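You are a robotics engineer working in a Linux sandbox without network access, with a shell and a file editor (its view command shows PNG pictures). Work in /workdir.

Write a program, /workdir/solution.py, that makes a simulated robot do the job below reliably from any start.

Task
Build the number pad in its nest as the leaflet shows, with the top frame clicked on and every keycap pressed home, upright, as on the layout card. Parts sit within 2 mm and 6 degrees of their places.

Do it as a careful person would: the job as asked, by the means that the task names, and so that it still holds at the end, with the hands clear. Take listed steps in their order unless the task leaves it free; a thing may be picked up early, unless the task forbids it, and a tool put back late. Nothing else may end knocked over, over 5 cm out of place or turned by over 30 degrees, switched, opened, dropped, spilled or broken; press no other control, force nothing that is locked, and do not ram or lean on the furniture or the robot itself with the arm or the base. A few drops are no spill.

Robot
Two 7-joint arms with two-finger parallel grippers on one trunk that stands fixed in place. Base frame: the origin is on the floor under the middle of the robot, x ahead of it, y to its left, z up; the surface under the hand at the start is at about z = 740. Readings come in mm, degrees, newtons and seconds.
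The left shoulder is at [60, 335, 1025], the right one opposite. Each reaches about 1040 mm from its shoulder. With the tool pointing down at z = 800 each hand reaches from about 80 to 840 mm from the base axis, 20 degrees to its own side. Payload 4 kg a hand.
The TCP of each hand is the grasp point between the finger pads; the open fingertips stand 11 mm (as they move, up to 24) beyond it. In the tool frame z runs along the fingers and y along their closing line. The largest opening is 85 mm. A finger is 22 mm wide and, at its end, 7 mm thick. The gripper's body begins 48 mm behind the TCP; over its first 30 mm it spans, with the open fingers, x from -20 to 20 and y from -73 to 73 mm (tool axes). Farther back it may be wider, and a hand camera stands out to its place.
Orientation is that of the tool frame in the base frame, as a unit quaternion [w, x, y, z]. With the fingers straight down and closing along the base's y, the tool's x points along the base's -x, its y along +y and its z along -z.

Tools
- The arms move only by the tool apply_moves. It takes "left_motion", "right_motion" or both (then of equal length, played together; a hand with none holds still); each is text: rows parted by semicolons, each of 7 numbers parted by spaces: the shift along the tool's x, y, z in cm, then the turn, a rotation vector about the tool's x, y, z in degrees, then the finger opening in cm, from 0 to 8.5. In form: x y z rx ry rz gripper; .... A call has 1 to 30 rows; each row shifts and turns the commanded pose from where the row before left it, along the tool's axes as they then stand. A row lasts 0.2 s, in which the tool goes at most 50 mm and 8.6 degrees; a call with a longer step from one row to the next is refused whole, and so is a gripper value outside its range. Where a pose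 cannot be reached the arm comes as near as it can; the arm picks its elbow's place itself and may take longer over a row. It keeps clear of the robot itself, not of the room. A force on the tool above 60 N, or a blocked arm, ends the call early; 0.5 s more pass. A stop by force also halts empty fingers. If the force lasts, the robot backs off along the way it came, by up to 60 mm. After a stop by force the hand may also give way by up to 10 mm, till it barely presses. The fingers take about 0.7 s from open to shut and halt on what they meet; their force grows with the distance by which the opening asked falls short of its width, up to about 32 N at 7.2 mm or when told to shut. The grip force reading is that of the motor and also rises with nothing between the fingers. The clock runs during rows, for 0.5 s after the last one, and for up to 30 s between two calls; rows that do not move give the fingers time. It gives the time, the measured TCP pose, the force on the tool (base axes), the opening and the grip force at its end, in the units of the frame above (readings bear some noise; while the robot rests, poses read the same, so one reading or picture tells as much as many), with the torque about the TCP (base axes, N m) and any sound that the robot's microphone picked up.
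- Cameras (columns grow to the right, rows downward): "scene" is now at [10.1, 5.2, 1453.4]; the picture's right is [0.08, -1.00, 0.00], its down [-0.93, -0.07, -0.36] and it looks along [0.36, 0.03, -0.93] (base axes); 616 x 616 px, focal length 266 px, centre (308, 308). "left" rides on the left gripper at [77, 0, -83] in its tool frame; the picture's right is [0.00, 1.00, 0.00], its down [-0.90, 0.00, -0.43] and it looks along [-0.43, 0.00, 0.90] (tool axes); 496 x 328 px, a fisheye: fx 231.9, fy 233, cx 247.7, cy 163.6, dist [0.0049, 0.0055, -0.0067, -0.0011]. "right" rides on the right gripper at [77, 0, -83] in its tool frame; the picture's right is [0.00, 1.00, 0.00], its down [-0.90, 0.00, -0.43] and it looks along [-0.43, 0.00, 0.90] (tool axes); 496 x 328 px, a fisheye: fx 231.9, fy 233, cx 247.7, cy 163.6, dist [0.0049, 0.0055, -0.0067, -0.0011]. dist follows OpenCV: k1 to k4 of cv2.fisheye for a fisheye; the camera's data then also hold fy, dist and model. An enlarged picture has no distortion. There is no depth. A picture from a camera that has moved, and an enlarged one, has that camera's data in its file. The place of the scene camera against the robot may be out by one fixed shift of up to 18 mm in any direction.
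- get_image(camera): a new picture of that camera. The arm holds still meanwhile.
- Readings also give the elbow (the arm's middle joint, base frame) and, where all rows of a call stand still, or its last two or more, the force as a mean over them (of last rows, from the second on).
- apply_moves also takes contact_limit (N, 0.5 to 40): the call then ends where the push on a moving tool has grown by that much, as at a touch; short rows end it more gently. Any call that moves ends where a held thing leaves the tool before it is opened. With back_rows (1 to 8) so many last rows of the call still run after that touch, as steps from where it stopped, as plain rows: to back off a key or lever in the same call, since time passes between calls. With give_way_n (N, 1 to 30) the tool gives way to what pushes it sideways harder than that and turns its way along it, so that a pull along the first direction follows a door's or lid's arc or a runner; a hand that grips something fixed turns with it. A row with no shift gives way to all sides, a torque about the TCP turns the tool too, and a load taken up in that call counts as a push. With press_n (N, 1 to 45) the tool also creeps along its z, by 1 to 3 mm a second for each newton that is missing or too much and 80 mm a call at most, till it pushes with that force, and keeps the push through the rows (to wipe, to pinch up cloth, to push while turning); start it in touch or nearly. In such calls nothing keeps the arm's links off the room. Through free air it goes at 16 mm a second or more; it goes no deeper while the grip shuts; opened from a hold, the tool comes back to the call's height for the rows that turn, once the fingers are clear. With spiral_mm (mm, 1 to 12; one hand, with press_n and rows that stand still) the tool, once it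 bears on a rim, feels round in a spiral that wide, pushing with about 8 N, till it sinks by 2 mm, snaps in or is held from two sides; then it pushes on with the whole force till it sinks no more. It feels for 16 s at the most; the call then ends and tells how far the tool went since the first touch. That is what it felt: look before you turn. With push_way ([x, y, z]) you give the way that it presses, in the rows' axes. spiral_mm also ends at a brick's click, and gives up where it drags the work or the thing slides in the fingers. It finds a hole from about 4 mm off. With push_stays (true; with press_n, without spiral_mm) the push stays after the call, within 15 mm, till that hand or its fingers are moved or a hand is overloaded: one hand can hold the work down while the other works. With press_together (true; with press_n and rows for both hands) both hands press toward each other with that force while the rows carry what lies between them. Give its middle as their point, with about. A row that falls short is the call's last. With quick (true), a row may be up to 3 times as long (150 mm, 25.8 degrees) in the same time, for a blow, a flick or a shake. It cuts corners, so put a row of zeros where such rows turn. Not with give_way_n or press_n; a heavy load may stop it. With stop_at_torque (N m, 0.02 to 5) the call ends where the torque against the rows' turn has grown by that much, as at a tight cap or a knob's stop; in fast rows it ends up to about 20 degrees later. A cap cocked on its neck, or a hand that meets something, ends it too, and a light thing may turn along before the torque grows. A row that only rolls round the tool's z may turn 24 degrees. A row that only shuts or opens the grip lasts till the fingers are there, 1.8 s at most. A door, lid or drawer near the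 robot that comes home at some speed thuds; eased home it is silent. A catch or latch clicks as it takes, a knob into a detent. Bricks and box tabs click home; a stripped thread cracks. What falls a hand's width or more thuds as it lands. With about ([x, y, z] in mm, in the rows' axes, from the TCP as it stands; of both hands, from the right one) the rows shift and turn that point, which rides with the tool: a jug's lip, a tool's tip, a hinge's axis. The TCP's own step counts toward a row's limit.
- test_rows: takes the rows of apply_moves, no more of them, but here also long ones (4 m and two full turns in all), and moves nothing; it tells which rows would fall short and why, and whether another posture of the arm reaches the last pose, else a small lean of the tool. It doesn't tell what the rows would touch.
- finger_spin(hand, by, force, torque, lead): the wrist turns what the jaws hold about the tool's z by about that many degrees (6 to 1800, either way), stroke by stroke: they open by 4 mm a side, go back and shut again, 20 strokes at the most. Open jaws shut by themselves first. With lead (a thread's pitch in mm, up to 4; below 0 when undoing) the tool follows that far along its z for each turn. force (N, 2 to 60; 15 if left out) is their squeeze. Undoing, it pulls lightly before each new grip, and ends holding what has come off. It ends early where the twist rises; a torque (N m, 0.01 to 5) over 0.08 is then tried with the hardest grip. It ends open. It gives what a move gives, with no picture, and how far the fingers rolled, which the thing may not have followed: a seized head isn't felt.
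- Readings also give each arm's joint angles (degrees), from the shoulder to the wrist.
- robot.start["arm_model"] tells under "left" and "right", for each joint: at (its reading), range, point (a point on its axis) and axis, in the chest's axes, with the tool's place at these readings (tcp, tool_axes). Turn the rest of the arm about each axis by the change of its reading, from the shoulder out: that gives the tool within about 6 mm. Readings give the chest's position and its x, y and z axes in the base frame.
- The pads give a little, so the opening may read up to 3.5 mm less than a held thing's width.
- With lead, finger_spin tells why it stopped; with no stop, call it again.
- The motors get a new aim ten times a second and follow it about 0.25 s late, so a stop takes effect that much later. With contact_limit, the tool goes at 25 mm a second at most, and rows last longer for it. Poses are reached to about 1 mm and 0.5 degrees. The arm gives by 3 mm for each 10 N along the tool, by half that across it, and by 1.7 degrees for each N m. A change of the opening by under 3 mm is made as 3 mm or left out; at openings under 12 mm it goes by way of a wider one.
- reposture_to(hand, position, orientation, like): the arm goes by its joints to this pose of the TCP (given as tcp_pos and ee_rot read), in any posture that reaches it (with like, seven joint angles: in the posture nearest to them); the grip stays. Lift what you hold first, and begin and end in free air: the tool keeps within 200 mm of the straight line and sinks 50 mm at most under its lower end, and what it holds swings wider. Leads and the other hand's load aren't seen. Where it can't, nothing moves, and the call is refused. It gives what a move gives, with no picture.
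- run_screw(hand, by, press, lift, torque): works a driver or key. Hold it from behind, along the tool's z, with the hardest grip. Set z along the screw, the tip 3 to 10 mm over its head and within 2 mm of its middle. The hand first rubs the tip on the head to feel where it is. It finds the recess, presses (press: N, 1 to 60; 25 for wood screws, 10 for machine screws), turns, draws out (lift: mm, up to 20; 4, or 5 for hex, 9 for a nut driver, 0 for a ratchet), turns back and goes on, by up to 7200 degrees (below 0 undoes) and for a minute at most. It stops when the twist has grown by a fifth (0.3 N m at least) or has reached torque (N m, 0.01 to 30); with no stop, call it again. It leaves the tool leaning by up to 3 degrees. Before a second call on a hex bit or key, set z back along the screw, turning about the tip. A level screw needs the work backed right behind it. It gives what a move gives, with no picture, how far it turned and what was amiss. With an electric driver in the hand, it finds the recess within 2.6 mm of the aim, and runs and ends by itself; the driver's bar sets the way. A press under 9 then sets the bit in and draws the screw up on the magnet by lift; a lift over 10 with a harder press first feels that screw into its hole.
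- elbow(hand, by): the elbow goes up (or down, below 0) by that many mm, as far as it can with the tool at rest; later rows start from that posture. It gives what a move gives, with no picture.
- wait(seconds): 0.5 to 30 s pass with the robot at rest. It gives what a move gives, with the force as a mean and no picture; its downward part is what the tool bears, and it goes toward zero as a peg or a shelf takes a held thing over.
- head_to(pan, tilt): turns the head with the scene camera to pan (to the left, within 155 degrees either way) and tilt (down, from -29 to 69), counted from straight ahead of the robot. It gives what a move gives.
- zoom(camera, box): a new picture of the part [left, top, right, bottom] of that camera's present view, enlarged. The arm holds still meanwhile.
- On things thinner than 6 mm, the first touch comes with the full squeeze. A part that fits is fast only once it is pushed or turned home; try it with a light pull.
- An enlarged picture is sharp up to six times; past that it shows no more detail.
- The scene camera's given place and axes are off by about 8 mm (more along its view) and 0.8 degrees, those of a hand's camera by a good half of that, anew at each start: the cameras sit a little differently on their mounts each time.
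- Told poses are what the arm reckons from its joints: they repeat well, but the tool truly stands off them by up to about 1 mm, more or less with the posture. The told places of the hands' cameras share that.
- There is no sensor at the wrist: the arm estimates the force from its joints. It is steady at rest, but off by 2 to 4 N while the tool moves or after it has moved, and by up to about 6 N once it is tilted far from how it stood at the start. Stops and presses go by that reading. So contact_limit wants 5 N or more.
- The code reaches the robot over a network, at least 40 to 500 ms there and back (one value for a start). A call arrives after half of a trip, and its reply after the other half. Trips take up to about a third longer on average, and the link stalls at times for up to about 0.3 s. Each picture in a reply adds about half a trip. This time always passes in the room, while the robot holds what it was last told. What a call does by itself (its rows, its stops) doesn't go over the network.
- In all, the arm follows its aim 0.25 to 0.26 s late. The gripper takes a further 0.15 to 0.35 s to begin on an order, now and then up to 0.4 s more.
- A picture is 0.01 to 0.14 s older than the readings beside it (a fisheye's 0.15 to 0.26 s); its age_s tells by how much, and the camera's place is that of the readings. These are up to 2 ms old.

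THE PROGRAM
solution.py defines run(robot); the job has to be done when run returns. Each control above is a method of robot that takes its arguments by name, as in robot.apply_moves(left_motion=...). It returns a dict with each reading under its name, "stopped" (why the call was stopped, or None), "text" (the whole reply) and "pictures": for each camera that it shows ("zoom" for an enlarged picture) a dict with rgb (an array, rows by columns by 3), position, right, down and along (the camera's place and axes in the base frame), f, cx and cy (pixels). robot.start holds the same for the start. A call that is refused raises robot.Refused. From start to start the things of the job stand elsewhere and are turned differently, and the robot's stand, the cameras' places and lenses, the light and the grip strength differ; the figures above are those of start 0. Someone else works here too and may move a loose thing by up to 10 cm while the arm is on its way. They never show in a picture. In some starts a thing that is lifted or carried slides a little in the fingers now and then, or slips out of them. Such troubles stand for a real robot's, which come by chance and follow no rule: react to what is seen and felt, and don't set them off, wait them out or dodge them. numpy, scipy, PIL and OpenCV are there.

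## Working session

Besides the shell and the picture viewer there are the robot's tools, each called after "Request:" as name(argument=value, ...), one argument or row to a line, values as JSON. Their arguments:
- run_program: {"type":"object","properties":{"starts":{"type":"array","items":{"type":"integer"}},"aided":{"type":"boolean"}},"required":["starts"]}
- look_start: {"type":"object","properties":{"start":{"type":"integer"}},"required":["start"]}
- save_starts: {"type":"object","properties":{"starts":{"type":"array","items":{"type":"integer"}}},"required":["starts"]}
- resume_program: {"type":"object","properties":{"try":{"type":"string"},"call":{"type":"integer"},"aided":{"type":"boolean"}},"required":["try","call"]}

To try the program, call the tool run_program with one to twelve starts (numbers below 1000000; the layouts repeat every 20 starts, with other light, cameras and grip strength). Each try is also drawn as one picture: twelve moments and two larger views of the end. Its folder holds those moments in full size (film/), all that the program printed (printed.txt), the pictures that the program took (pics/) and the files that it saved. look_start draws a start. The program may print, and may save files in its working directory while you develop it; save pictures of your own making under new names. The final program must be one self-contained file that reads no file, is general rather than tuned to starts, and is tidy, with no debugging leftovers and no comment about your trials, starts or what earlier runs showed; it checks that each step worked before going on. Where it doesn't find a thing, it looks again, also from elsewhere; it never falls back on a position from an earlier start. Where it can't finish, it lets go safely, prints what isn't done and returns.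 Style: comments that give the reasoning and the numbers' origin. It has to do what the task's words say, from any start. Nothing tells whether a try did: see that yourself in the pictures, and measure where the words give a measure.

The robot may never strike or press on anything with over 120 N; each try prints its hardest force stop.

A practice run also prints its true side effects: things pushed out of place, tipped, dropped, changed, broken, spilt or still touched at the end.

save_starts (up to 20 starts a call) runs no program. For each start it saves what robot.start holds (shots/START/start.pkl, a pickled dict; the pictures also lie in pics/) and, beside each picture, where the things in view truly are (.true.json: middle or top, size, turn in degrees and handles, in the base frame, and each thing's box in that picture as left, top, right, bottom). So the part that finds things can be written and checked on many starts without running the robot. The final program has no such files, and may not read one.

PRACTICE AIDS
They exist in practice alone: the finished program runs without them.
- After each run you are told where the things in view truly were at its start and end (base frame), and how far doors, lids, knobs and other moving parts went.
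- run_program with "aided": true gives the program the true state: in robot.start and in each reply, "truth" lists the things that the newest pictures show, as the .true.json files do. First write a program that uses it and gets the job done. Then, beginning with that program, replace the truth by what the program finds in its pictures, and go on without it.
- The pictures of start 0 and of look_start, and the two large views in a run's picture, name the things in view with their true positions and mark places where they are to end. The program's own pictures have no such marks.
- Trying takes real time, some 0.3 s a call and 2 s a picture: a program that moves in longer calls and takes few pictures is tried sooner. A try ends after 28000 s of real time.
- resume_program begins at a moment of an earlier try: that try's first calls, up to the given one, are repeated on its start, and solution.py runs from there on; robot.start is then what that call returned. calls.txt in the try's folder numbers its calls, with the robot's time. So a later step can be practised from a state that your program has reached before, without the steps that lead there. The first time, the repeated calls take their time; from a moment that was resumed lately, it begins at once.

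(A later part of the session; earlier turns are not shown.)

```bash
cd /workdir && ls && ls runs | tail -30 && wc -l src/*.py
```

```text
__pycache__
build.sh
dev
mont.py
pics
runs
shots
solution.py
src
start0
015_start44
015_start48
015_start56
015_start58
015_start59
016_start44
016_start45
016_start48
016_start56
017_start36
017_start48
017_start56
018_start42
018_start49
018_start52
018_start53
018_start54
018_start57
019_start52
019_start53
019_start54
019_start57
020_start42
020_start49
020_start52
020_start54
021_start42
021_start53
021_start54
021_start57
   18 src/00_head.py
   71 src/10_geometry.py
  239 src/30_vision.py
  191 src/40_parts.py
  244 src/50_robot.py
   85 src/60_mat.py
  734 src/70_job.py
 1582 total
```

```bash
cd /workdir && cat src/00_head.py src/10_geometry.py src/30_vision.py
```

```text
"""Builds the number pad in its nest: membrane, dome sheet, top frame, then the keycaps by rows.

The scene camera finds the parts and reads the keycaps. Each hand camera is calibrated on the
nest and then does the fine work: it measures a part before the grip, measures it again in the
fingers together with its target, and checks it once it is in place.
"""
import re
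from collections import Counter, namedtuple
from contextlib import contextmanager
from functools import cache, partial
from itertools import chain, product

import cv2
import numpy as np
from scipy.optimize import least_squares
from scipy.spatial.transform import Rotation

TABLE_Z = 740.0      # as the task gives it; each hand measures it again by touch


# ------------------------------------------------------------------ geometry
# Poses are 4 x 4 matrices in the base frame, in mm; angles are in degrees.

def pose(position=(0, 0, 0), rotation=np.eye(3)):
    T = np.eye(4)
    T[:3, :3], T[:3, 3] = rotation, position
    return T


def turn(axis, angle):
    """Rotation matrix about 'x', 'y' or 'z'."""
    return Rotation.from_euler(axis, angle, degrees=True).as_matrix()


def flat(x, y, z, yaw=0.0):
    return pose((x, y, z), turn('z', yaw))


def nudge(step):
    """The pose of a shift (mm) and a rotation vector (degrees), six numbers."""
    return pose(step[:3], Rotation.from_rotvec(step[3:], degrees=True).as_matrix())


def apply(T, points):
    return np.asarray(points, float) @ T[:3, :3].T + T[:3, 3]


def raised(T, height):
    return pose((0, 0, height)) @ T


def rotvec(R):
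    return Rotation.from_matrix(R[:3, :3]).as_rotvec(degrees=True)


def step_of(T):
    """The six numbers that `nudge` makes this pose from."""
    return np.r_[T[:3, 3], rotvec(T)]


def yaw_of(T):
    return float(np.degrees(np.arctan2(T[1, 0], T[0, 0])))


def tilt_of(T):
    return float(np.degrees(np.arccos(np.clip(T[2, 2], -1, 1))))


def wrap(angle, period=360.0):
    return (angle + period / 2) % period - period / 2


def apart(A, B):
    """Horizontal distance between two poses."""
    return float(np.linalg.norm(A[:2, 3] - B[:2, 3]))


# Fingers straight down, closing along y, the hand camera on the -x side.
DOWN = pose(rotation=np.diag([-1.0, 1.0, -1.0]))


def tip_reach(opening):
    """How far the fingertips stand beyond the TCP: they swing on an arc."""
    return float(np.interp(opening, [0, 18, 30, 45, 57, 70, 85], [23.7, 24, 23.5, 21.8, 19.5, 16.1, 11]))


def tool_at(tips, opening):
    """Tool pose that puts the fingertips at the origin of `tips`, pointing along its -z."""
    return tips @ pose((0, 0, tip_reach(opening))) @ DOWN


# -------------------------------------------------------------------- vision
# Everything is found the same way: the edges of a small model are projected into a
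# picture, slid over it for the best match, then fitted to a fraction of a pixel.

# Each edge is looked for in the tint that is higher on its inner side. Only steps in a
# tint count, never its level, so brightness and colour cast hardly matter.
TINTS = {
    'light': lambda r, g, b: (r + g + b) / 3,
    'dark': lambda r, g, b: -(r + g + b) / 3,
    'white': lambda r, g, b: np.minimum(r, np.minimum(g, b)),
    'red': lambda r, g, b: r - np.maximum(g, b),
    'green': lambda r, g, b: g - np.maximum(r, b),
    'blue': lambda r, g, b: b,
    'not red': lambda r, g, b: np.maximum(g, b) - r,
}
# Steps alone would let white on the teal mat pass for red, so a part must also show its own
# colour. These tests are ratios, with room for the cameras' casts; the orange nest fails them all.
COLOURS = {
    'white': lambda r, g, b: np.maximum(r, np.maximum(g, b)) < 1.3 * np.minimum(r, np.minimum(g, b)),
    'red': lambda r, g, b: (r > 1.5 * b) & (r * b > 1.7 * g * g),
    'green': lambda r, g, b: g > 1.2 * np.maximum(r, b),
    'blue': lambda r, g, b: b > 1.04 * np.maximum(r, g),
}
FAINTEST_EDGE = 2.0      # grey levels a pixel; the cameras' grain stays under this


def sample(image, pixels):
    pixels = pixels.astype(np.float32)
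    return cv2.remap(image, pixels[..., 0], pixels[..., 1], cv2.INTER_LINEAR, borderMode=cv2.BORDER_CONSTANT)


def camera_pose(data):
    return pose(data['position'], np.array([data['right'], data['down'], data['along']]).T)


class Picture:
    """An undistorted picture with its camera, and a mask of what isn't hidden in it."""

    def __init__(self, data, correction=np.eye(4)):
        self.rgb = data['rgb'].astype(np.float32)
        self.camera = correction @ camera_pose(data)
        self.f, self.centre = data['f'], np.array([data['cx'], data['cy']]) - 0.5
        self.clear = np.pad(np.ones(np.array(self.rgb.shape[:2]) - 8, np.uint8), 4)
        self.tints = {}

    def project(self, points):
        p = (points - self.camera[:3, 3]) @ self.camera[:3, :3]
        return self.centre + self.f * p[..., :2] / np.maximum(p[..., 2:], 1.0)

    def onto(self, pixels, z):
        """Where the rays through these pixels meet the level z."""
        xy = (np.asarray(pixels, float) - self.centre) / self.f
        rays = np.concatenate([xy, np.ones_like(xy[..., :1])], -1) @ self.camera[:3, :3].T
        return self.camera[:3, 3] + rays * (z - self.camera[2, 3]) / rays[..., 2:]

    def scale(self, point):
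        """Pixels a millimetre at that point."""
        return self.f / np.linalg.norm(point - self.camera[:3, 3])

    def tint(self, name):
        if name not in self.tints:
            self.tints[name] = TINTS[name](*cv2.split(cv2.GaussianBlur(self.rgb, (0, 0), 0.9)))
        return self.tints[name]

    def shows(self, colour, pixels):
        """Which of these pixels have that colour."""
        return COLOURS[colour](*cv2.split(sample(cv2.GaussianBlur(self.rgb, (0, 0), 0.9), pixels)))

    def hide(self, corners):
        """Mask the convex thing with these corners."""
        cv2.fillConvexPoly(self.clear, cv2.convexHull(self.project(corners).astype(np.int32)), 0)

    def grid(self, T, half, step):
        """Pixels of a square grid on the xy plane of T: rows along its x, columns along its y."""
        ticks = np.arange(-half, half + step / 2, step)
        x, y = np.meshgrid(ticks, ticks, indexing='ij')
        return self.project(apply(T, np.stack([x, y, 0 * x], -1)))


def rectangle(length, width, z, x=0.0, y=0.0):
    """Corners, clockwise as seen from above."""
    return np.array([(x + a * length / 2, y + b * width / 2, z) for a, b in ((1, 1), (1, -1), (-1, -1), (-1, 1))])


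def block(length, width, bottom, top, x=0.0, y=0.0):
    return np.vstack([rectangle(length, width, bottom, x, y), rectangle(length, width, top, x, y)])


def disc(diameter, z, x, y):
    angles = np.radians(np.arange(0, -360, -30))
    return np.c_[x + diameter / 2 * np.cos(angles), y + diameter / 2 * np.sin(angles), np.full(12, z)]


def round_about(ring, spacing):
    """Evenly spaced points on a closed polygon, and its direction at each."""
    sides = np.roll(ring, -1, 0) - ring
    lengths = np.linalg.norm(sides, axis=1)
    ends = np.cumsum(lengths)
    count = max(4, round(ends[-1] / spacing))
    way = (np.arange(count) + 0.5) * ends[-1] / count
    side = np.searchsorted(ends, way)
    directions = sides[side] / lengths[side, None]
    return ring[side] + directions * (way - ends[side] + lengths[side])[:, None], directions


class Shape:
    """Convex solids, seen by their outlines, and flat marks on top; each has its tint."""

    def __init__(self, spacing, solids=(), marks=()):
        self.spacing, self.solids = spacing, solids
        self.rings = marks
        self.marks = [(tint, *np.hstack([round_about(ring, spacing / 2) for ring in rings])) for tint, rings in marks]

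    def narrowed(self, ratio):
        """The same, squashed along its y."""
        return Shape(self.spacing, [(tint, corners * [1, ratio, 1]) for tint, corners in self.solids],
                     [(tint, [ring * [1, ratio, 1] for ring in rings]) for tint, rings in self.rings])

    def edges(self, picture, T):
        """A list of (tint, points, their pixels, outward normals in the picture)."""
        found, outlines = list(self.marks), []
        for tint, corners in self.solids:
            pixels = picture.project(apply(T, corners)).astype(np.float32)
            hull = cv2.convexHull(pixels, returnPoints=False)[:, 0]
            outlines.append((tint, corners[hull], pixels[hull]))
        for tint, ring, _ in outlines:
            points, directions = round_about(ring, self.spacing)
            pixels = picture.project(apply(T, points))
            keep = np.ones(len(points), bool)
            for other_tint, other_ring, hull in outlines:
                if other_tint == tint and other_ring is not ring:
                    # Solids of one tint merge: no edge shows where they overlap.
                    sides, offsets = np.roll(hull, -1, 0) - hull, pixels[:, None] - hull
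                    keep &= (sides[:, 0] * offsets[..., 1] < sides[:, 1] * offsets[..., 0]).any(1)
            found.append((tint, points[keep], directions[keep]))
        edges = []
        for tint, points, directions in found:
            if len(points):
                pixels = picture.project(apply(T, points))
                along = picture.project(apply(T, points + 0.1 * directions)) - pixels
                edges.append((tint, points, pixels, along[:, ::-1] * [1, -1] / np.linalg.norm(along, axis=1)[:, None]))
        return edges


def search(picture, shape, poses, reach, step):
    """Slide each pose up to `reach` along x and y; returns (score 0..1, pose), best first.

    The work is done on a level plan of the picture, where sliding is a shift of an array.
    """
    centre = poses[0][:3, 3]
    edges = [shape.edges(picture, T) for T in poses]
    plans = [[(tint, picture.onto(pixels, centre[2]), picture.onto(pixels + normals[:, ::-1] * [-1, 1], centre[2]))
              for tint, _, pixels, normals in e] for e in edges]
    shifts = round(reach / step)
    cells = shifts + 2 + int(max(np.abs(p - centre).max() for e in plans for _, p, _ in e) / step)
    grid = picture.grid(pose(centre), cells * step, step)
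    blur = 0.6 * step * picture.scale(centre)
    clear = cv2.erode(sample(picture.clear, grid), np.ones((3, 3)))
    slopes, responses, results = {}, {}, []

    def response(tint, sector):
        """How much each cell looks like an edge that faces this one of 16 ways."""
        if tint not in slopes:
            plan = sample(cv2.GaussianBlur(picture.tint(tint), (0, 0), blur), grid)
            dx, dy = np.gradient(plan)
            # Strong edges count no more than fair ones, and edges askew count little.
            slopes[tint] = np.arctan2(-dy, -dx), clear * np.tanh(np.hypot(dx, dy) / (2.5 * FAINTEST_EDGE)) ** 2
        if (tint, sector) not in responses:
            way, strength = slopes[tint]
            responses[tint, sector] = (strength * np.maximum(np.cos(way - sector * np.pi / 8), 0) ** 6).astype(np.float32)
        return responses[tint, sector]

    for T, plan_edges in zip(poses, plans):
        total, count = np.zeros((2 * shifts + 1,) * 2, np.float32), 0
        for tint, points, ahead in plan_edges:
            along = ahead - points
            sectors = np.round(np.arctan2(along[:, 0], -along[:, 1]) * 8 / np.pi).astype(int) % 16
            corners = np.round((points - centre)[:, :2] / step).astype(int) + cells - shifts
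            for sector, (i, j) in zip(sectors, corners):
                total += response(tint, sector)[i:i + len(total), j:j + len(total)]
            count += len(points)
        best = np.array(np.unravel_index(total.argmax(), total.shape))
        results.append((total.max() / count, pose((*(best - shifts) * step, 0)) @ T))
    return sorted(results, key=lambda result: -result[0])


def match_edges(picture, shape, T, reach):
    """Model points that have an edge within `reach` mm, with that edge's pixel and normal;
    and the number of points that were in sight."""
    span = int(reach * picture.scale(T[:3, 3])) + 2
    offsets = np.arange(-span, span + 1)
    matches, in_sight = [], 0
    for tint, points, pixels, normals in shape.edges(picture, T):
        lines = pixels[:, None] + offsets[:, None] * normals[:, None]
        profile = sample(picture.tint(tint), lines)
        fall = (profile[:, :-2] - profile[:, 2:]) / 2
        before, peak, after = fall[:, :-2], fall[:, 1:-1], fall[:, 2:]
        # Of several edges the strongest wins, with a lean toward the nearest.
        merit = peak * (peak >= before) * (peak > after) / (1 + (offsets[2:-2] / span) ** 2)
        row, k = np.arange(len(points)), merit.argmax(1)
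        before, peak, after = before[row, k], peak[row, k], after[row, k]
        offset = offsets[2:-2][k] + (after - before) / np.maximum(2 * (2 * peak - before - after), 1e-3)
        seen = sample(picture.clear, lines).all(1)
        good = seen & (merit[row, k] > FAINTEST_EDGE)
        matches.append(np.c_[points, pixels + offset[:, None] * normals, normals][good])
        in_sight += seen.sum()
    return np.vstack(matches), in_sight


def fit(picture, shape, T, doubt, reaches=(2.0, 1.0, 0.6), prior=None, axes=np.eye(3)):
    """Fit the pose to the picture's edges; returns it and the share of edges in sight that agree.

    `doubt` tells how far it may lie from `prior`: mm along and degrees about the three `axes`.
    """
    prior = T if prior is None else prior
    doubt = np.array(doubt, float) + 1e-4
    x = np.r_[(T - prior)[:3, 3] @ axes, rotvec(T[:3, :3] @ prior[:3, :3].T) @ axes]
    scale = picture.scale(T[:3, 3])

    def moved(x):
        return pose(prior[:3, 3] + axes @ x[:3], axes @ nudge(x)[:3, :3] @ axes.T @ prior[:3, :3])

    def misses(x):
        return ((picture.project(apply(moved(x), matches[:, :3])) - matches[:, 3:5]) * matches[:, 5:]).sum(1) / scale

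    for reach in reaches:
        matches, in_sight = match_edges(picture, shape, moved(x), reach)
        if len(matches) < 12:
            return moved(x), 0.0
        for _ in range(4):
            miss = misses(x)
            J = np.array([(misses(x + d) - miss) / 0.01 for d in 0.01 * np.eye(6)]).T
            # Stray edges fade out. Neighbouring points share their errors, so all of them
            # together count as some 25 readings good to half a pixel.
            weights = 25 / len(miss) * (2 * scale) ** 2 / (1 + (miss / (reach / 3)) ** 2) ** 2
            x = x - np.linalg.solve(J.T * weights @ J + np.diag(doubt ** -2), J.T * weights @ miss + x / doubt ** 2)
    return moved(x), float(np.sum(np.abs(misses(x)) < 0.2 + 0.6 / scale) / in_sight)
```

```bash
cd /workdir && cat src/40_parts.py src/50_robot.py
```

```text
# --------------------------------------------------------------------- parts
# Sizes are measured in the hand cameras' pictures. In each part's frame x points to the end
# with the pins, which is the top of the keypad, and z up.

# Keys as printed on the layout card, in the leaflet's order: row by row from the pins' end.
KEYS = ['7', '8', '9', '4', '5', '6', '1', '2', '3', '0', 'DEL', 'ENT']
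HOLES = {name: (21.0 - 19 * (i // 3), 19.0 - 19 * (i % 3)) for i, name in enumerate(KEYS)}

# Heights over the table: the nest's plate, the case's floor, rim and pins, the finished pad's
# frame and keys, and the pedestals of the parts rest.
PLATE, FLOOR, RIM, PINS, FRAME_TOP, KEY_TOP, PEDESTAL = 8.0, 15.0, 21.7, 28.0, 30.0, 41.0, 17.0

# The nest's frame lies on the table under the plate. The plate is 140 x 120 with bevelled edges.
PLATE_SOLID = ('red', block(139.2, 119.2, 0, PLATE))
NEST = Shape(4, [PLATE_SOLID])
CONTACTS = Shape(2, marks=[('light', [rectangle(9.5, 1.7, FLOOR, 40.8, 3.05 * i) for i in range(-3, 4)])])
BOLT_TABS = [block(26, 26, 0, 12, 0, y) for y in (-71, 71)]

# A layer's frame lies in the middle of its underside. `squeeze` is how far the opening asked
# falls short of its width. `tips` is the fingertips' height over the underside, as meant and at the most.
Layer = namedtuple('Layer', 'name colour shape body width squeeze tips seat')
SHEET, FRAME = block(94, 57, 0, 1), block(100, 63, 0, 9)
MEMBRANE = Layer('green membrane', 'green', Shape(3, [('green', SHEET)], [
    ('white', [disc(6.3, 1, *hole) for hole in HOLES.values()]),
    ('dark', [disc(6, 1, 39.1, y) for y in (-19, 19)])]), SHEET, 57, 2.5, (-3.5, -1.5), FLOOR)
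DOME_SHEET = Layer('blue dome sheet', 'blue', Shape(3, [('blue', SHEET)], [
    ('dark', [disc(6, 1, 39.1, y) for y in (-19, 19)])]), SHEET, 57, 2.5, (-3.5, -1.5), FLOOR + 1)
TOP_FRAME = Layer('top frame', None, Shape(3, marks=[
    ('dark', [rectangle(8.2, 8.2, 9, *hole) for hole in HOLES.values()] + [disc(5.7, 9, 39.5, y) for y in (-19, 19)]),
    ('green', [disc(4.8, 9, 40.8, 0)])]), FRAME, 63, 8, (2, 6.5), FRAME_TOP - 9)
LAYERS = [MEMBRANE, DOME_SHEET, TOP_FRAME]

# A keycap's frame lies in the middle of its top: a tapered body on a square stem.
CAP_HEIGHT = 17.5
CAP_BODY = np.vstack([rectangle(15.15, 15.15, 0), rectangle(17.85, 17.85, -10.1)])
CAP_STEM = block(7, 7, -CAP_HEIGHT, -10.1)
CAP_CORNERS = np.vstack([CAP_BODY, CAP_STEM])
CAP_MIDDLE = np.array([0, 0, -5.2])
# It rests on its stem, on the edges of stem and skirt, on a side, or on its top.
UPRIGHT, LEANING, ON_SIDE, ON_TOP = 0, 48, 97, 180
CAP_TINTS = {name: {'DEL': 'red', 'ENT': 'green'}.get(name, 'white') for name in KEYS}
INK_TINTS = {'white': 'dark', 'red': 'white', 'green': 'white'}

# Outlines of the legends as right,up in tenths of a mm from the top's middle. All are underlined.
LEGENDS = {
    '0': '-6,-31 -17,-27 -26,-16 -29,-6 -30,19 -26,43 -19,52 -7,58 4,58 16,54 22,47 28,30 29,5 26,-12 20,-22 '
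         '9,-30 / 11,-11 14,20 10,38 4,45 -2,46 -7,44 -13,35 -15,6 -10,-15 -5,-18 3,-19',
    '1': '-25,-32 -28,-28 -26,-20 -11,-20 -5,-16 -6,40 -10,42 -24,33 -27,36 -26,44 -7,57 7,58 11,55 11,-15 14,-19 '
         '30,-20 32,-24 31,-31',
    '2': '-30,-30 -31,-20 -26,-11 10,24 13,31 11,41 3,46 -8,44 -14,34 -28,35 -27,44 -19,54 -8,58 3,59 16,56 26,48 '
         '29,32 26,21 -7,-10 -10,-16 29,-18 29,-31',
    '3': '-7,-31 -20,-27 -26,-22 -31,-11 -29,-7 -20,-6 -10,-16 1,-19 8,-17 13,-10 14,-2 8,5 -6,8 -10,11 -7,20 '
         '3,21 9,26 11,31 10,40 2,45 -6,45 -18,35 -27,35 -30,39 -22,52 -6,58 6,58 18,53 24,47 27,39 25,25 15,14 '
         '28,3 30,-3 28,-16 21,-26 4,-31',
    '4': '7,-29 7,-18 3,-13 -28,-13 -35,-9 -34,0 2,56 8,58 19,58 22,55 22,5 25,0 33,-2 35,-5 33,-12 23,-15 22,-29 '
         '18,-32 / -1,-1 6,2 7,33 5,36 0,34 -19,3 -17,0',
    '5': '0,-31 -13,-30 -25,-24 -30,-16 -29,-10 -18,-9 -7,-18 3,-18 10,-14 15,-5 12,8 3,16 -6,15 -16,10 -26,10 '
         '-29,13 -28,52 -24,58 22,59 25,55 23,48 -6,47 -13,42 -14,30 -11,26 7,28 15,26 26,18 29,11 29,-13 24,-21 '
         '15,-28',
    '6': '-7,-31 -18,-26 -28,-13 -31,0 -31,26 -26,42 -18,52 -3,58 14,56 22,50 26,42 25,39 14,37 6,44 -3,45 -10,39 '
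         '-14,31 -15,21 -13,18 -2,24 14,24 24,17 29,8 30,-5 26,-18 18,-27 7,-32 / 12,-11 13,3 7,12 -3,13 -12,7 '
         '-14,-4 -6,-18 2,-19',
    '7': '-17,-23 -11,0 13,43 -29,45 -31,56 -28,58 29,58 30,44 8,6 2,-12 0,-30 -2,-32 -16,-32',
    '8': '-10,-31 -21,-27 -28,-19 -31,-11 -29,5 -18,15 -29,29 -28,43 -22,52 -10,57 15,55 23,50 28,40 26,27 16,15 '
         '29,2 29,-15 20,-27 7,-31 / 11,29 11,40 5,46 -6,47 -13,38 -12,27 -4,20 4,21 / 13,-13 13,2 6,9 -6,9 -14,1 '
         '-15,-11 -8,-20 4,-21',
    '9': '-12,-31 -20,-27 -28,-14 -17,-10 -9,-17 2,-18 11,-8 12,6 9,7 -3,2 -17,3 -28,14 -31,27 -27,47 -20,55 '
         '-8,58 8,58 16,53 25,41 29,27 28,1 24,-14 12,-28 -2,-31 / 5,14 11,21 12,34 4,44 -5,46 -14,38 -15,24 '
         '-9,15 -1,12',
    'DEL': '-40,-9 -60,-7 -59,34 -38,35 -24,27 -21,8 -29,-5 / -31,7 -31,18 -37,26 -48,28 -51,24 -51,2 -48,-2 '
           '-40,-2 / -13,-8 -13,34 20,33 18,28 -4,26 -3,18 16,17 19,12 16,10 -3,9 -4,0 20,-2 20,-9 / 30,-8 30,34 '
           '38,33 39,0 59,-2 62,-4 60,-9',
    'ENT': '-60,-7 -59,35 -26,34 -27,28 -50,27 -49,18 -29,17 -27,12 -31,10 -48,10 -51,2 -48,-1 -26,-2 -26,-8 / '
           '40,-7 40,25 27,29 28,35 60,35 63,33 61,28 50,26 47,-8 / 8,-6 -7,19 -9,-7 -17,-7 -16,35 -5,34 11,7 '
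           '13,33 20,34 19,-9',
}


def legend_rings(name):
    rings = [np.array([corner.split(',') for corner in ring.split()], float) / 9.95 for ring in LEGENDS[name].split('/')]
    return [np.c_[ring[:, 1], -ring[:, 0], np.zeros(len(ring))] for ring in rings] + [rectangle(1.1, 6.2, 0, -5.5)]


@cache
def cap_shape(tint, name=None):
    marks = [(INK_TINTS[tint], legend_rings(name))] if name else []
    return Shape(1.2, [(tint, CAP_BODY), (tint, CAP_STEM)], marks)


@cache
def pad_shape(seated):
    """The pad with these keys in. Their legends take over from the holes and edges that they hide."""
    marks = [('dark', [rectangle(8.2, 8.2, FRAME_TOP, *HOLES[name])]) for name in KEYS if name not in seated]
    marks += [(INK_TINTS[CAP_TINTS[name]], [ring + (*HOLES[name], KEY_TOP) for ring in legend_rings(name)])
              for name in seated]
    return Shape(3, [PLATE_SOLID], marks)


@cache
def legend_image(name):
    """The legend on a grid of 0.25 mm that reaches 6.5 mm from the middle, slightly blurred."""
    fine = np.zeros((265, 265), np.uint8)
    cv2.fillPoly(fine, [np.round(132 + 20 * ring[:, 1::-1]).astype(np.int32) for ring in legend_rings(name)], 255)
    return cv2.GaussianBlur(fine.astype(np.float32), (0, 0), 7)[2::5, 2::5]


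def legend_match(picture, T, name, slack=0.75):
    """Correlation of this legend with the top of a cap within `slack` mm of T."""
    top = sample(picture.tint(INK_TINTS[CAP_TINTS[name]]), picture.grid(T, 6.5 + slack, 0.25))
    return float(cv2.matchTemplate(top, legend_image(name), cv2.TM_CCOEFF_NORMED).max())


def resting(point, R):
    """A cap, turned by R, that rests on the level of `point` with its middle over it."""
    return pose(point - np.r_[(R @ CAP_MIDDLE)[:2], (CAP_CORNERS @ R.T)[:, 2].min()], R)


class Cap(namedtuple('Cap', 'name tint tilt pose score')):
    """A loose keycap as seen. Only an upright one has a name, and its pose then reads upright.
    One that fits no resting pose, as when it leans on something, has no tilt and a rough place."""

    @property
    def middle(self):
        return apply(self.pose, CAP_MIDDLE)

    @property
    def level(self):
        return apply(self.pose, CAP_CORNERS)[:, 2].min()

    def distance(self, point):
        return float(np.linalg.norm(self.middle[:2] - point[:2]))

    def rivals(self, other):
        """Whether the two are accounts of one cap."""
        return self.distance(other.middle) < 14 or self.name is not None and self.name == other.name


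def blobs(picture, centre, radius, tint):
    """(pixel, strength 0..1) of the cap-sized patches of this colour within `radius` of `centre`."""
    grid = picture.grid(raised(pose(centre), 12), radius, 1.0)
    plan = np.clip(sample(picture.tint(tint) * picture.clear, grid), 0, 255) * picture.shows(tint, grid)
    # A cap stands out from its surroundings, which the median gives.
    around = cv2.medianBlur(plan.astype(np.uint8), 51)
    if tint == 'white':
        # It is twice as bright as the picture at large, or more; the grey frame 1.4 times at most.
        excess = np.clip((plan / np.maximum(around, np.median(picture.tint(tint)) + 1) - 1.35) / 0.5, 0, 1)
    else:
        excess = np.clip((plan - around) / 35, 0, 1)
    strength = cv2.GaussianBlur(excess, (0, 0), 5)
    for i, j in np.argwhere((strength == cv2.dilate(strength, np.ones((15, 15)))) & (strength > 0.25)):
        patch = np.s_[max(i - 12, 0):i + 13, max(j - 12, 0):j + 13]
        yield np.tensordot(excess[patch], grid[patch]) / excess[patch].sum(), strength[i, j]


def identify_cap(picture, tint, pixel, level, level_doubt):
    """The best account of the blob at this pixel as a cap at rest. Its size tells its level.

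    A sharp outline scores 0.7 to 0.95, and a clear legend adds up to 0.3.
    """
    shape, doubt = cap_shape(tint), [2 + level_doubt, 2 + level_doubt, level_doubt, 0, 0, 6]
    best = Cap(None, tint, None, resting(picture.onto(pixel, level + 11) - [0, 0, 11], np.eye(3)), 0.0)
    for tilt in (UPRIGHT, LEANING, ON_SIDE, ON_TOP):
        height = 9 if tilt > LEANING else 12
        point = picture.onto(pixel, level + height) - [0, 0, height]
        yaws = range(0, 360 if tilt in (LEANING, ON_SIDE) else 90, 9)
        score, T = search(picture, shape, [resting(point, turn('z', yaw) @ turn('y', tilt)) for yaw in yaws], 6, 0.6)[0]
        if score < 0.3:
            continue
        T, agreement = fit(picture, shape, T, doubt, (1.5, 0.8, 0.6))
        name, sight = None, picture.camera[:3, 3] - T[:3, 3]
        if T[:3, 2] @ sight > 0.45 * np.linalg.norm(sight):
            # The top faces the camera, so a legend has to show on it.
            match, key, quarter = max((legend_match(picture, T @ flat(0, 0, 0, quarter), key), key, quarter)
                                      for key in KEYS if CAP_TINTS[key] == tint for quarter in (0, 90, 180, 270))
            score += 2 * (match - 0.7)
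            if tilt == UPRIGHT and match > 0.7:
                name, T = key, fit(picture, cap_shape(tint, key), T @ flat(0, 0, 0, quarter), doubt, (0.6,))[0]
        if (score + agreement) / 2 > best.score:
            best = Cap(name, tint, tilt, T, (score + agreement) / 2)
    return best


def distinct(caps):
    """Of several accounts of one cap, keep the best."""
    kept = []
    for cap in sorted(caps, key=lambda cap: -cap.score):
        if not any(cap.rivals(other) for other in kept):
            kept.append(cap)
    return kept


# --------------------------------------------------------------------- robot

class Mishap(Exception):
    """A step went wrong in a way that another attempt may mend."""


class Camera:
    """Takes enlarged pictures of a place. `error` is its measured misplacement on its carrier."""

    def __init__(self, robot, name, data, carrier=np.eye(4)):
        self.robot, self.name, self.data = robot, name, data
        self.mount = np.linalg.inv(carrier) @ camera_pose(data)
        self.error = np.eye(4)

    def look(self, point, radius, carrier=np.eye(4)):
        p = apply(np.linalg.inv(carrier @ self.error @ self.mount), point)
        size, aside = np.array(self.data['rgb'].shape[1::-1]), np.hypot(*p[:2]) + 1e-6
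        if self.data.get('model') == 'fisheye':
            offset, half = np.arctan2(aside, p[2]), np.arctan(radius / np.linalg.norm(p))
        else:
            offset, half = aside / p[2], radius / p[2]
        # Enlarging more than six times shows no more detail.
        half = int(np.clip(self.data['f'] * half, size.max() / 12, size.min() / 2))
        middle = np.array([self.data['cx'], self.data['cy']]) + self.data['f'] * offset * p[:2] / aside
        column, row = np.clip(middle, half, size - half).astype(int).tolist()
        reply = self.robot.zoom(camera=self.name, box=[column - half, row - half, column + half, row + half])
        return Picture(reply['pictures']['zoom'], carrier @ self.error @ np.linalg.inv(carrier))


class Arm:
    """One arm: its readings, its camera, a joint model to plan with, and its moves."""

    ROW_MM, ROW_DEG = 48.0, 8.3      # just under the longest row allowed
    JOINT_MARGIN = np.array([8, 8, 8, 2, 8, 5, 10])

    def __init__(self, robot, side):
        self.robot, self.side, self.readings = robot, side, robot.start
        self.sign = 1 if side == 'left' else -1
        self.model = {k: np.array(v) for k, v in robot.start['arm_model'][side].items()}
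        self.chest = pose(robot.start['chest position'], np.array(robot.start['chest axes']).T)
        self.shoulder = apply(self.chest, self.model['point'][1])
        self.camera = Camera(robot, side, robot.start['pictures'][side], self.tool)
        self.aim, self.grip = self.tool, min(85.0, self.opening)      # as last commanded
        # Beside the work and above all of it, where the arm hides nothing from the scene camera.
        # Any nearer, the upper arm would stand upright, with two of its joints in line.
        self.parking = flat(400, self.sign * 450, TABLE_Z + 260, self.sign * 45) @ DOWN
        self.parked_joints = None
        # The nest as this arm reckons it; its z is the table's.
        self.nest = flat(0, 0, TABLE_Z)
        self.holding = False
        self.heard = ''

    @property
    def tool(self):
        w, x, y, z = self.readings[self.side + '_ee_rot']
        return pose(self.readings[self.side + '_tcp_pos'], Rotation.from_quat([x, y, z, w]).as_matrix())

    @property
    def opening(self):
        return self.readings[self.side + '_opening']

    @property
    def squeezes(self):
        """Whether the fingers, at rest and not shut, bear on something. Empty ones read no force."""
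        return self.readings[self.side + '_finger_force'] > 1.5

    @property
    def joints(self):
        return np.array(self.readings[self.side + '_joint angles'], float)

    @property
    def table(self):
        return self.nest[2, 3]

    def look(self, point, radius):
        """A picture of that place, with the fingers masked."""
        picture = self.camera.look(point, radius, self.tool)
        tip, gap = tip_reach(self.opening), self.opening / 2
        for side in (-1, 1):
            root = rectangle(23, 22, tip - 38, 0, side * (gap + 11))
            picture.hide(apply(self.tool, np.vstack([rectangle(23, 8, tip + 0.5, 0, side * (gap + 4)), root])))
            picture.hide(apply(self.tool, np.vstack([root * [1.5, 1, 1], rectangle(40, 75, -48, 0, side * 37)])))
        return picture

    # Planning

    def forward(self, q):
        """Tool pose, Jacobian (mm and radians) and elbow place at these joint angles."""
        T, points, axes = self.chest, [], []
        spins = Rotation.from_rotvec(self.model['axis'] * (q - self.model['at'])[:, None], degrees=True)
        for point, axis, R in zip(self.model['point'], self.model['axis'], spins.as_matrix()):
            points.append(apply(T, point))
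            axes.append(T[:3, :3] @ axis)
            T = T @ pose(point - R @ point, R)
        T = T @ pose(self.model['tcp'], self.model['tool_axes'].T)
        return T, np.hstack([np.cross(axes, T[:3, 3] - np.array(points)), axes]).T, points[3]

    def between(self, A, B, extra_turns=0, bow=0.0, row_mm=ROW_MM):
        """Poses, a row apart, from A to B. The roll may go the long way round, and the path
        may bow away from the shoulder, near which the elbow cannot fold far enough."""
        relative = Rotation.from_matrix(A[:3, :3].T @ B[:3, :3])
        quat = relative.as_quat()
        roll = wrap(np.degrees(2 * np.arctan2(quat[2], quat[3])))
        lean = rotvec(relative.as_matrix() @ turn('z', -roll))
        roll += 360 * extra_turns
        shift = B[:3, 3] - A[:3, 3]
        outward = (A[:3, 3] + shift / 2 - self.shoulder) * [1, 1, 0]
        outward *= bow / np.linalg.norm(outward)
        rows = max((np.linalg.norm(shift) + np.pi * bow) / row_mm, np.hypot(np.linalg.norm(lean), roll) / self.ROW_DEG)
        # Long moves start and end on a half step, which lets the arm settle sooner.
        steps = np.ones(int(rows) + 1) if rows < 1.5 else np.r_[0.5, np.ones(int(rows)), 0.5]
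        return [pose(A[:3, 3] + s * shift + np.sin(np.pi * s) * outward,
                     A[:3, :3] @ nudge(np.r_[0, 0, 0, s * lean])[:3, :3] @ turn('z', s * roll))
                for s in np.cumsum(steps) / steps.sum()]

    def follow(self, q, path):
        """Joint angles after the path, or None if it nears a joint's end or drops the elbow."""
        low, high = (self.model['range'] + self.JOINT_MARGIN[:, None] * [1, -1]).T
        low, high = np.minimum(low, q), np.maximum(high, q)
        weight = np.array([1, 1, 1, 300, 300, 300.0])
        for goal in path:
            for _ in range(8):
                T, J, elbow = self.forward(q)
                miss = weight * np.r_[goal[:3, 3] - T[:3, 3], np.radians(rotvec(goal[:3, :3] @ T[:3, :3].T))]
                if np.linalg.norm(miss) < 1:
                    break
                J = J * weight[:, None]
                q = np.clip(q + np.degrees(J.T @ np.linalg.solve(J @ J.T + 100 * np.eye(6), miss)), low, high)
            else:
                return None
            if elbow[2] < TABLE_Z + 250:
                return None
        return q

    def route(self, q, A, B, row_mm=ROW_MM):
        """(poses, joint angles at the end) of the shortest way from A to B, or None."""
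        for bow in (0, 90) if apart(A, B) > 100 else (0,):
            for path in sorted((self.between(A, B, turns, bow, row_mm) for turns in (0, -1, 1)), key=len)[:2]:
                end = self.follow(q, path[1::2] + path[-1:])
                if end is not None:
                    return path, end
        return None

    def effort(self, poses):
        """Rows needed to pass through these poses in turn; infinite if the arm cannot."""
        q, here, rows = self.joints, self.tool, 0
        for goal in poses:
            # Far over the middle, the wrist would come within 200 mm of the other, parked hand.
            over = -self.sign * apply(goal, (0, 0, -200))[1]
            way = self.route(q, here, goal) if over < 230 else None
            if way is None:
                return np.inf
            q, here, rows = way[1], goal, rows + len(way[0])
            # A nearly straight arm has little left for corrections.
            rows += max(0.0, 35 - q[3]) + max(0.0, over - 130) / 3
            # Near the trunk the arm swerves by itself, into postures that this model doesn't foresee.
            rows += 2 * max(0.0, 190 - np.hypot(*self.forward(q)[2][:2]))
        return rows

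    # Moving

    def move(self, goal=None, grip=None, row_mm=ROW_MM, still=0, **options):
        """Go to `goal`, then stand for `still` rows. Returns whether a touch ended the move."""
        self.grip = self.grip if grip is None else grip
        path = []
        if goal is not None:
            way = self.route(self.joints, self.aim, goal, row_mm)
            path = way[0] if way else self.between(self.aim, goal, row_mm=row_mm)
        steps = [step_of(np.linalg.inv(A) @ B) for A, B in zip([self.aim] + path, path)] + [np.zeros(6)] * still
        rows = [' '.join('%.4f' % v for v in (*step[:3] / 10, *step[3:], self.grip / 10)) for step in steps]
        for first in range(0, len(rows), 30):
            self.readings = self.robot.apply_moves(**{self.side + '_motion': ';'.join(rows[first:first + 30])}, **options)
            self.heard += ' '.join(re.findall(r'heard:.*', self.readings['text']))
            if stop := self.readings['stopped']:
                break
        # Rows count from the commanded pose, which isn't told. Each move misses it by some 0.4 mm
        # at random, so a small miss says little about it; one of 2 mm or degrees is taken in full.
        if stop or 'press_n' in options:
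            self.aim = self.tool
        elif goal is not None:
            miss = step_of(np.linalg.inv(goal) @ self.tool)
            self.aim = goal @ nudge(miss * np.clip(np.abs(miss) / 2, 0.25, 1))
        if stop and 'left the tool' in stop:
            # This is also told of a thin sheet that is still held; the caller sees what is left.
            return self.move(goal, None, row_mm, still, **options)
        if stop and not options:
            raise Mishap(stop)
        return bool(stop)

    def go(self, goal, **options):
        """Move through free air and make sure that the tool arrives."""
        for _ in range(3):
            self.move(goal, **options)
            if np.abs(step_of(np.linalg.inv(goal) @ self.tool)).max() < 2.5:
                return
        raise Mishap('the %s arm fell short' % self.side)

    def lower(self, goal, row_mm=3.0):
        """Move slowly, ending at a touch. Returns how far above `goal` the tool stands."""
        self.move(goal, row_mm=row_mm, contact_limit=6)
        return self.tool[2, 3] - goal[2, 3]

    def set_grip(self, opening, holding=False):
        self.holding = holding
        self.move(grip=opening, still=1)

    def above(self, T):
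        """T raised to the height at which fingers and load pass over the finished pad."""
        return raised(T, max(0.0, self.table + 86 - T[2, 3]))

    def rise(self, **options):
        if self.tool[2, 3] < self.table + 80:
            self.move(self.above(self.aim), **options)

    def travel(self, goal, **options):
        """Up, across and down to `goal`."""
        if apart(self.tool, goal) > 10:
            self.rise()
            if self.route(self.joints, self.tool, self.above(goal)) is None:
                raise Mishap('the %s arm has no way there' % self.side)
            if goal[2, 3] < self.table + 80:
                self.move(self.above(goal))
        self.go(goal, **options)

    def park(self):
        if np.linalg.norm((self.tool - self.parking)[:3, 3]) > 10:
            self.rise()
            if self.route(self.joints, self.tool, self.parking) is None:
                self.reset_posture()
            else:
                self.move(self.parking)
        if self.parked_joints is None:
            self.parked_joints = self.joints

    def reset_posture(self):
        """Park by the joints, in the posture of the first parking: the elbow drifts over many moves."""
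        self.move(raised(self.tool, self.parking[2, 3] - self.tool[2, 3]))
        x, y, z, w = Rotation.from_matrix(self.parking[:3, :3]).as_quat().tolist()
        like = self.model['at'] if self.parked_joints is None else self.parked_joints
        self.readings = self.robot.reposture_to(hand=self.side, position=self.parking[:3, 3].tolist(),
                                                orientation=[w, x, y, z], like=like.tolist())
        self.aim = self.tool
```

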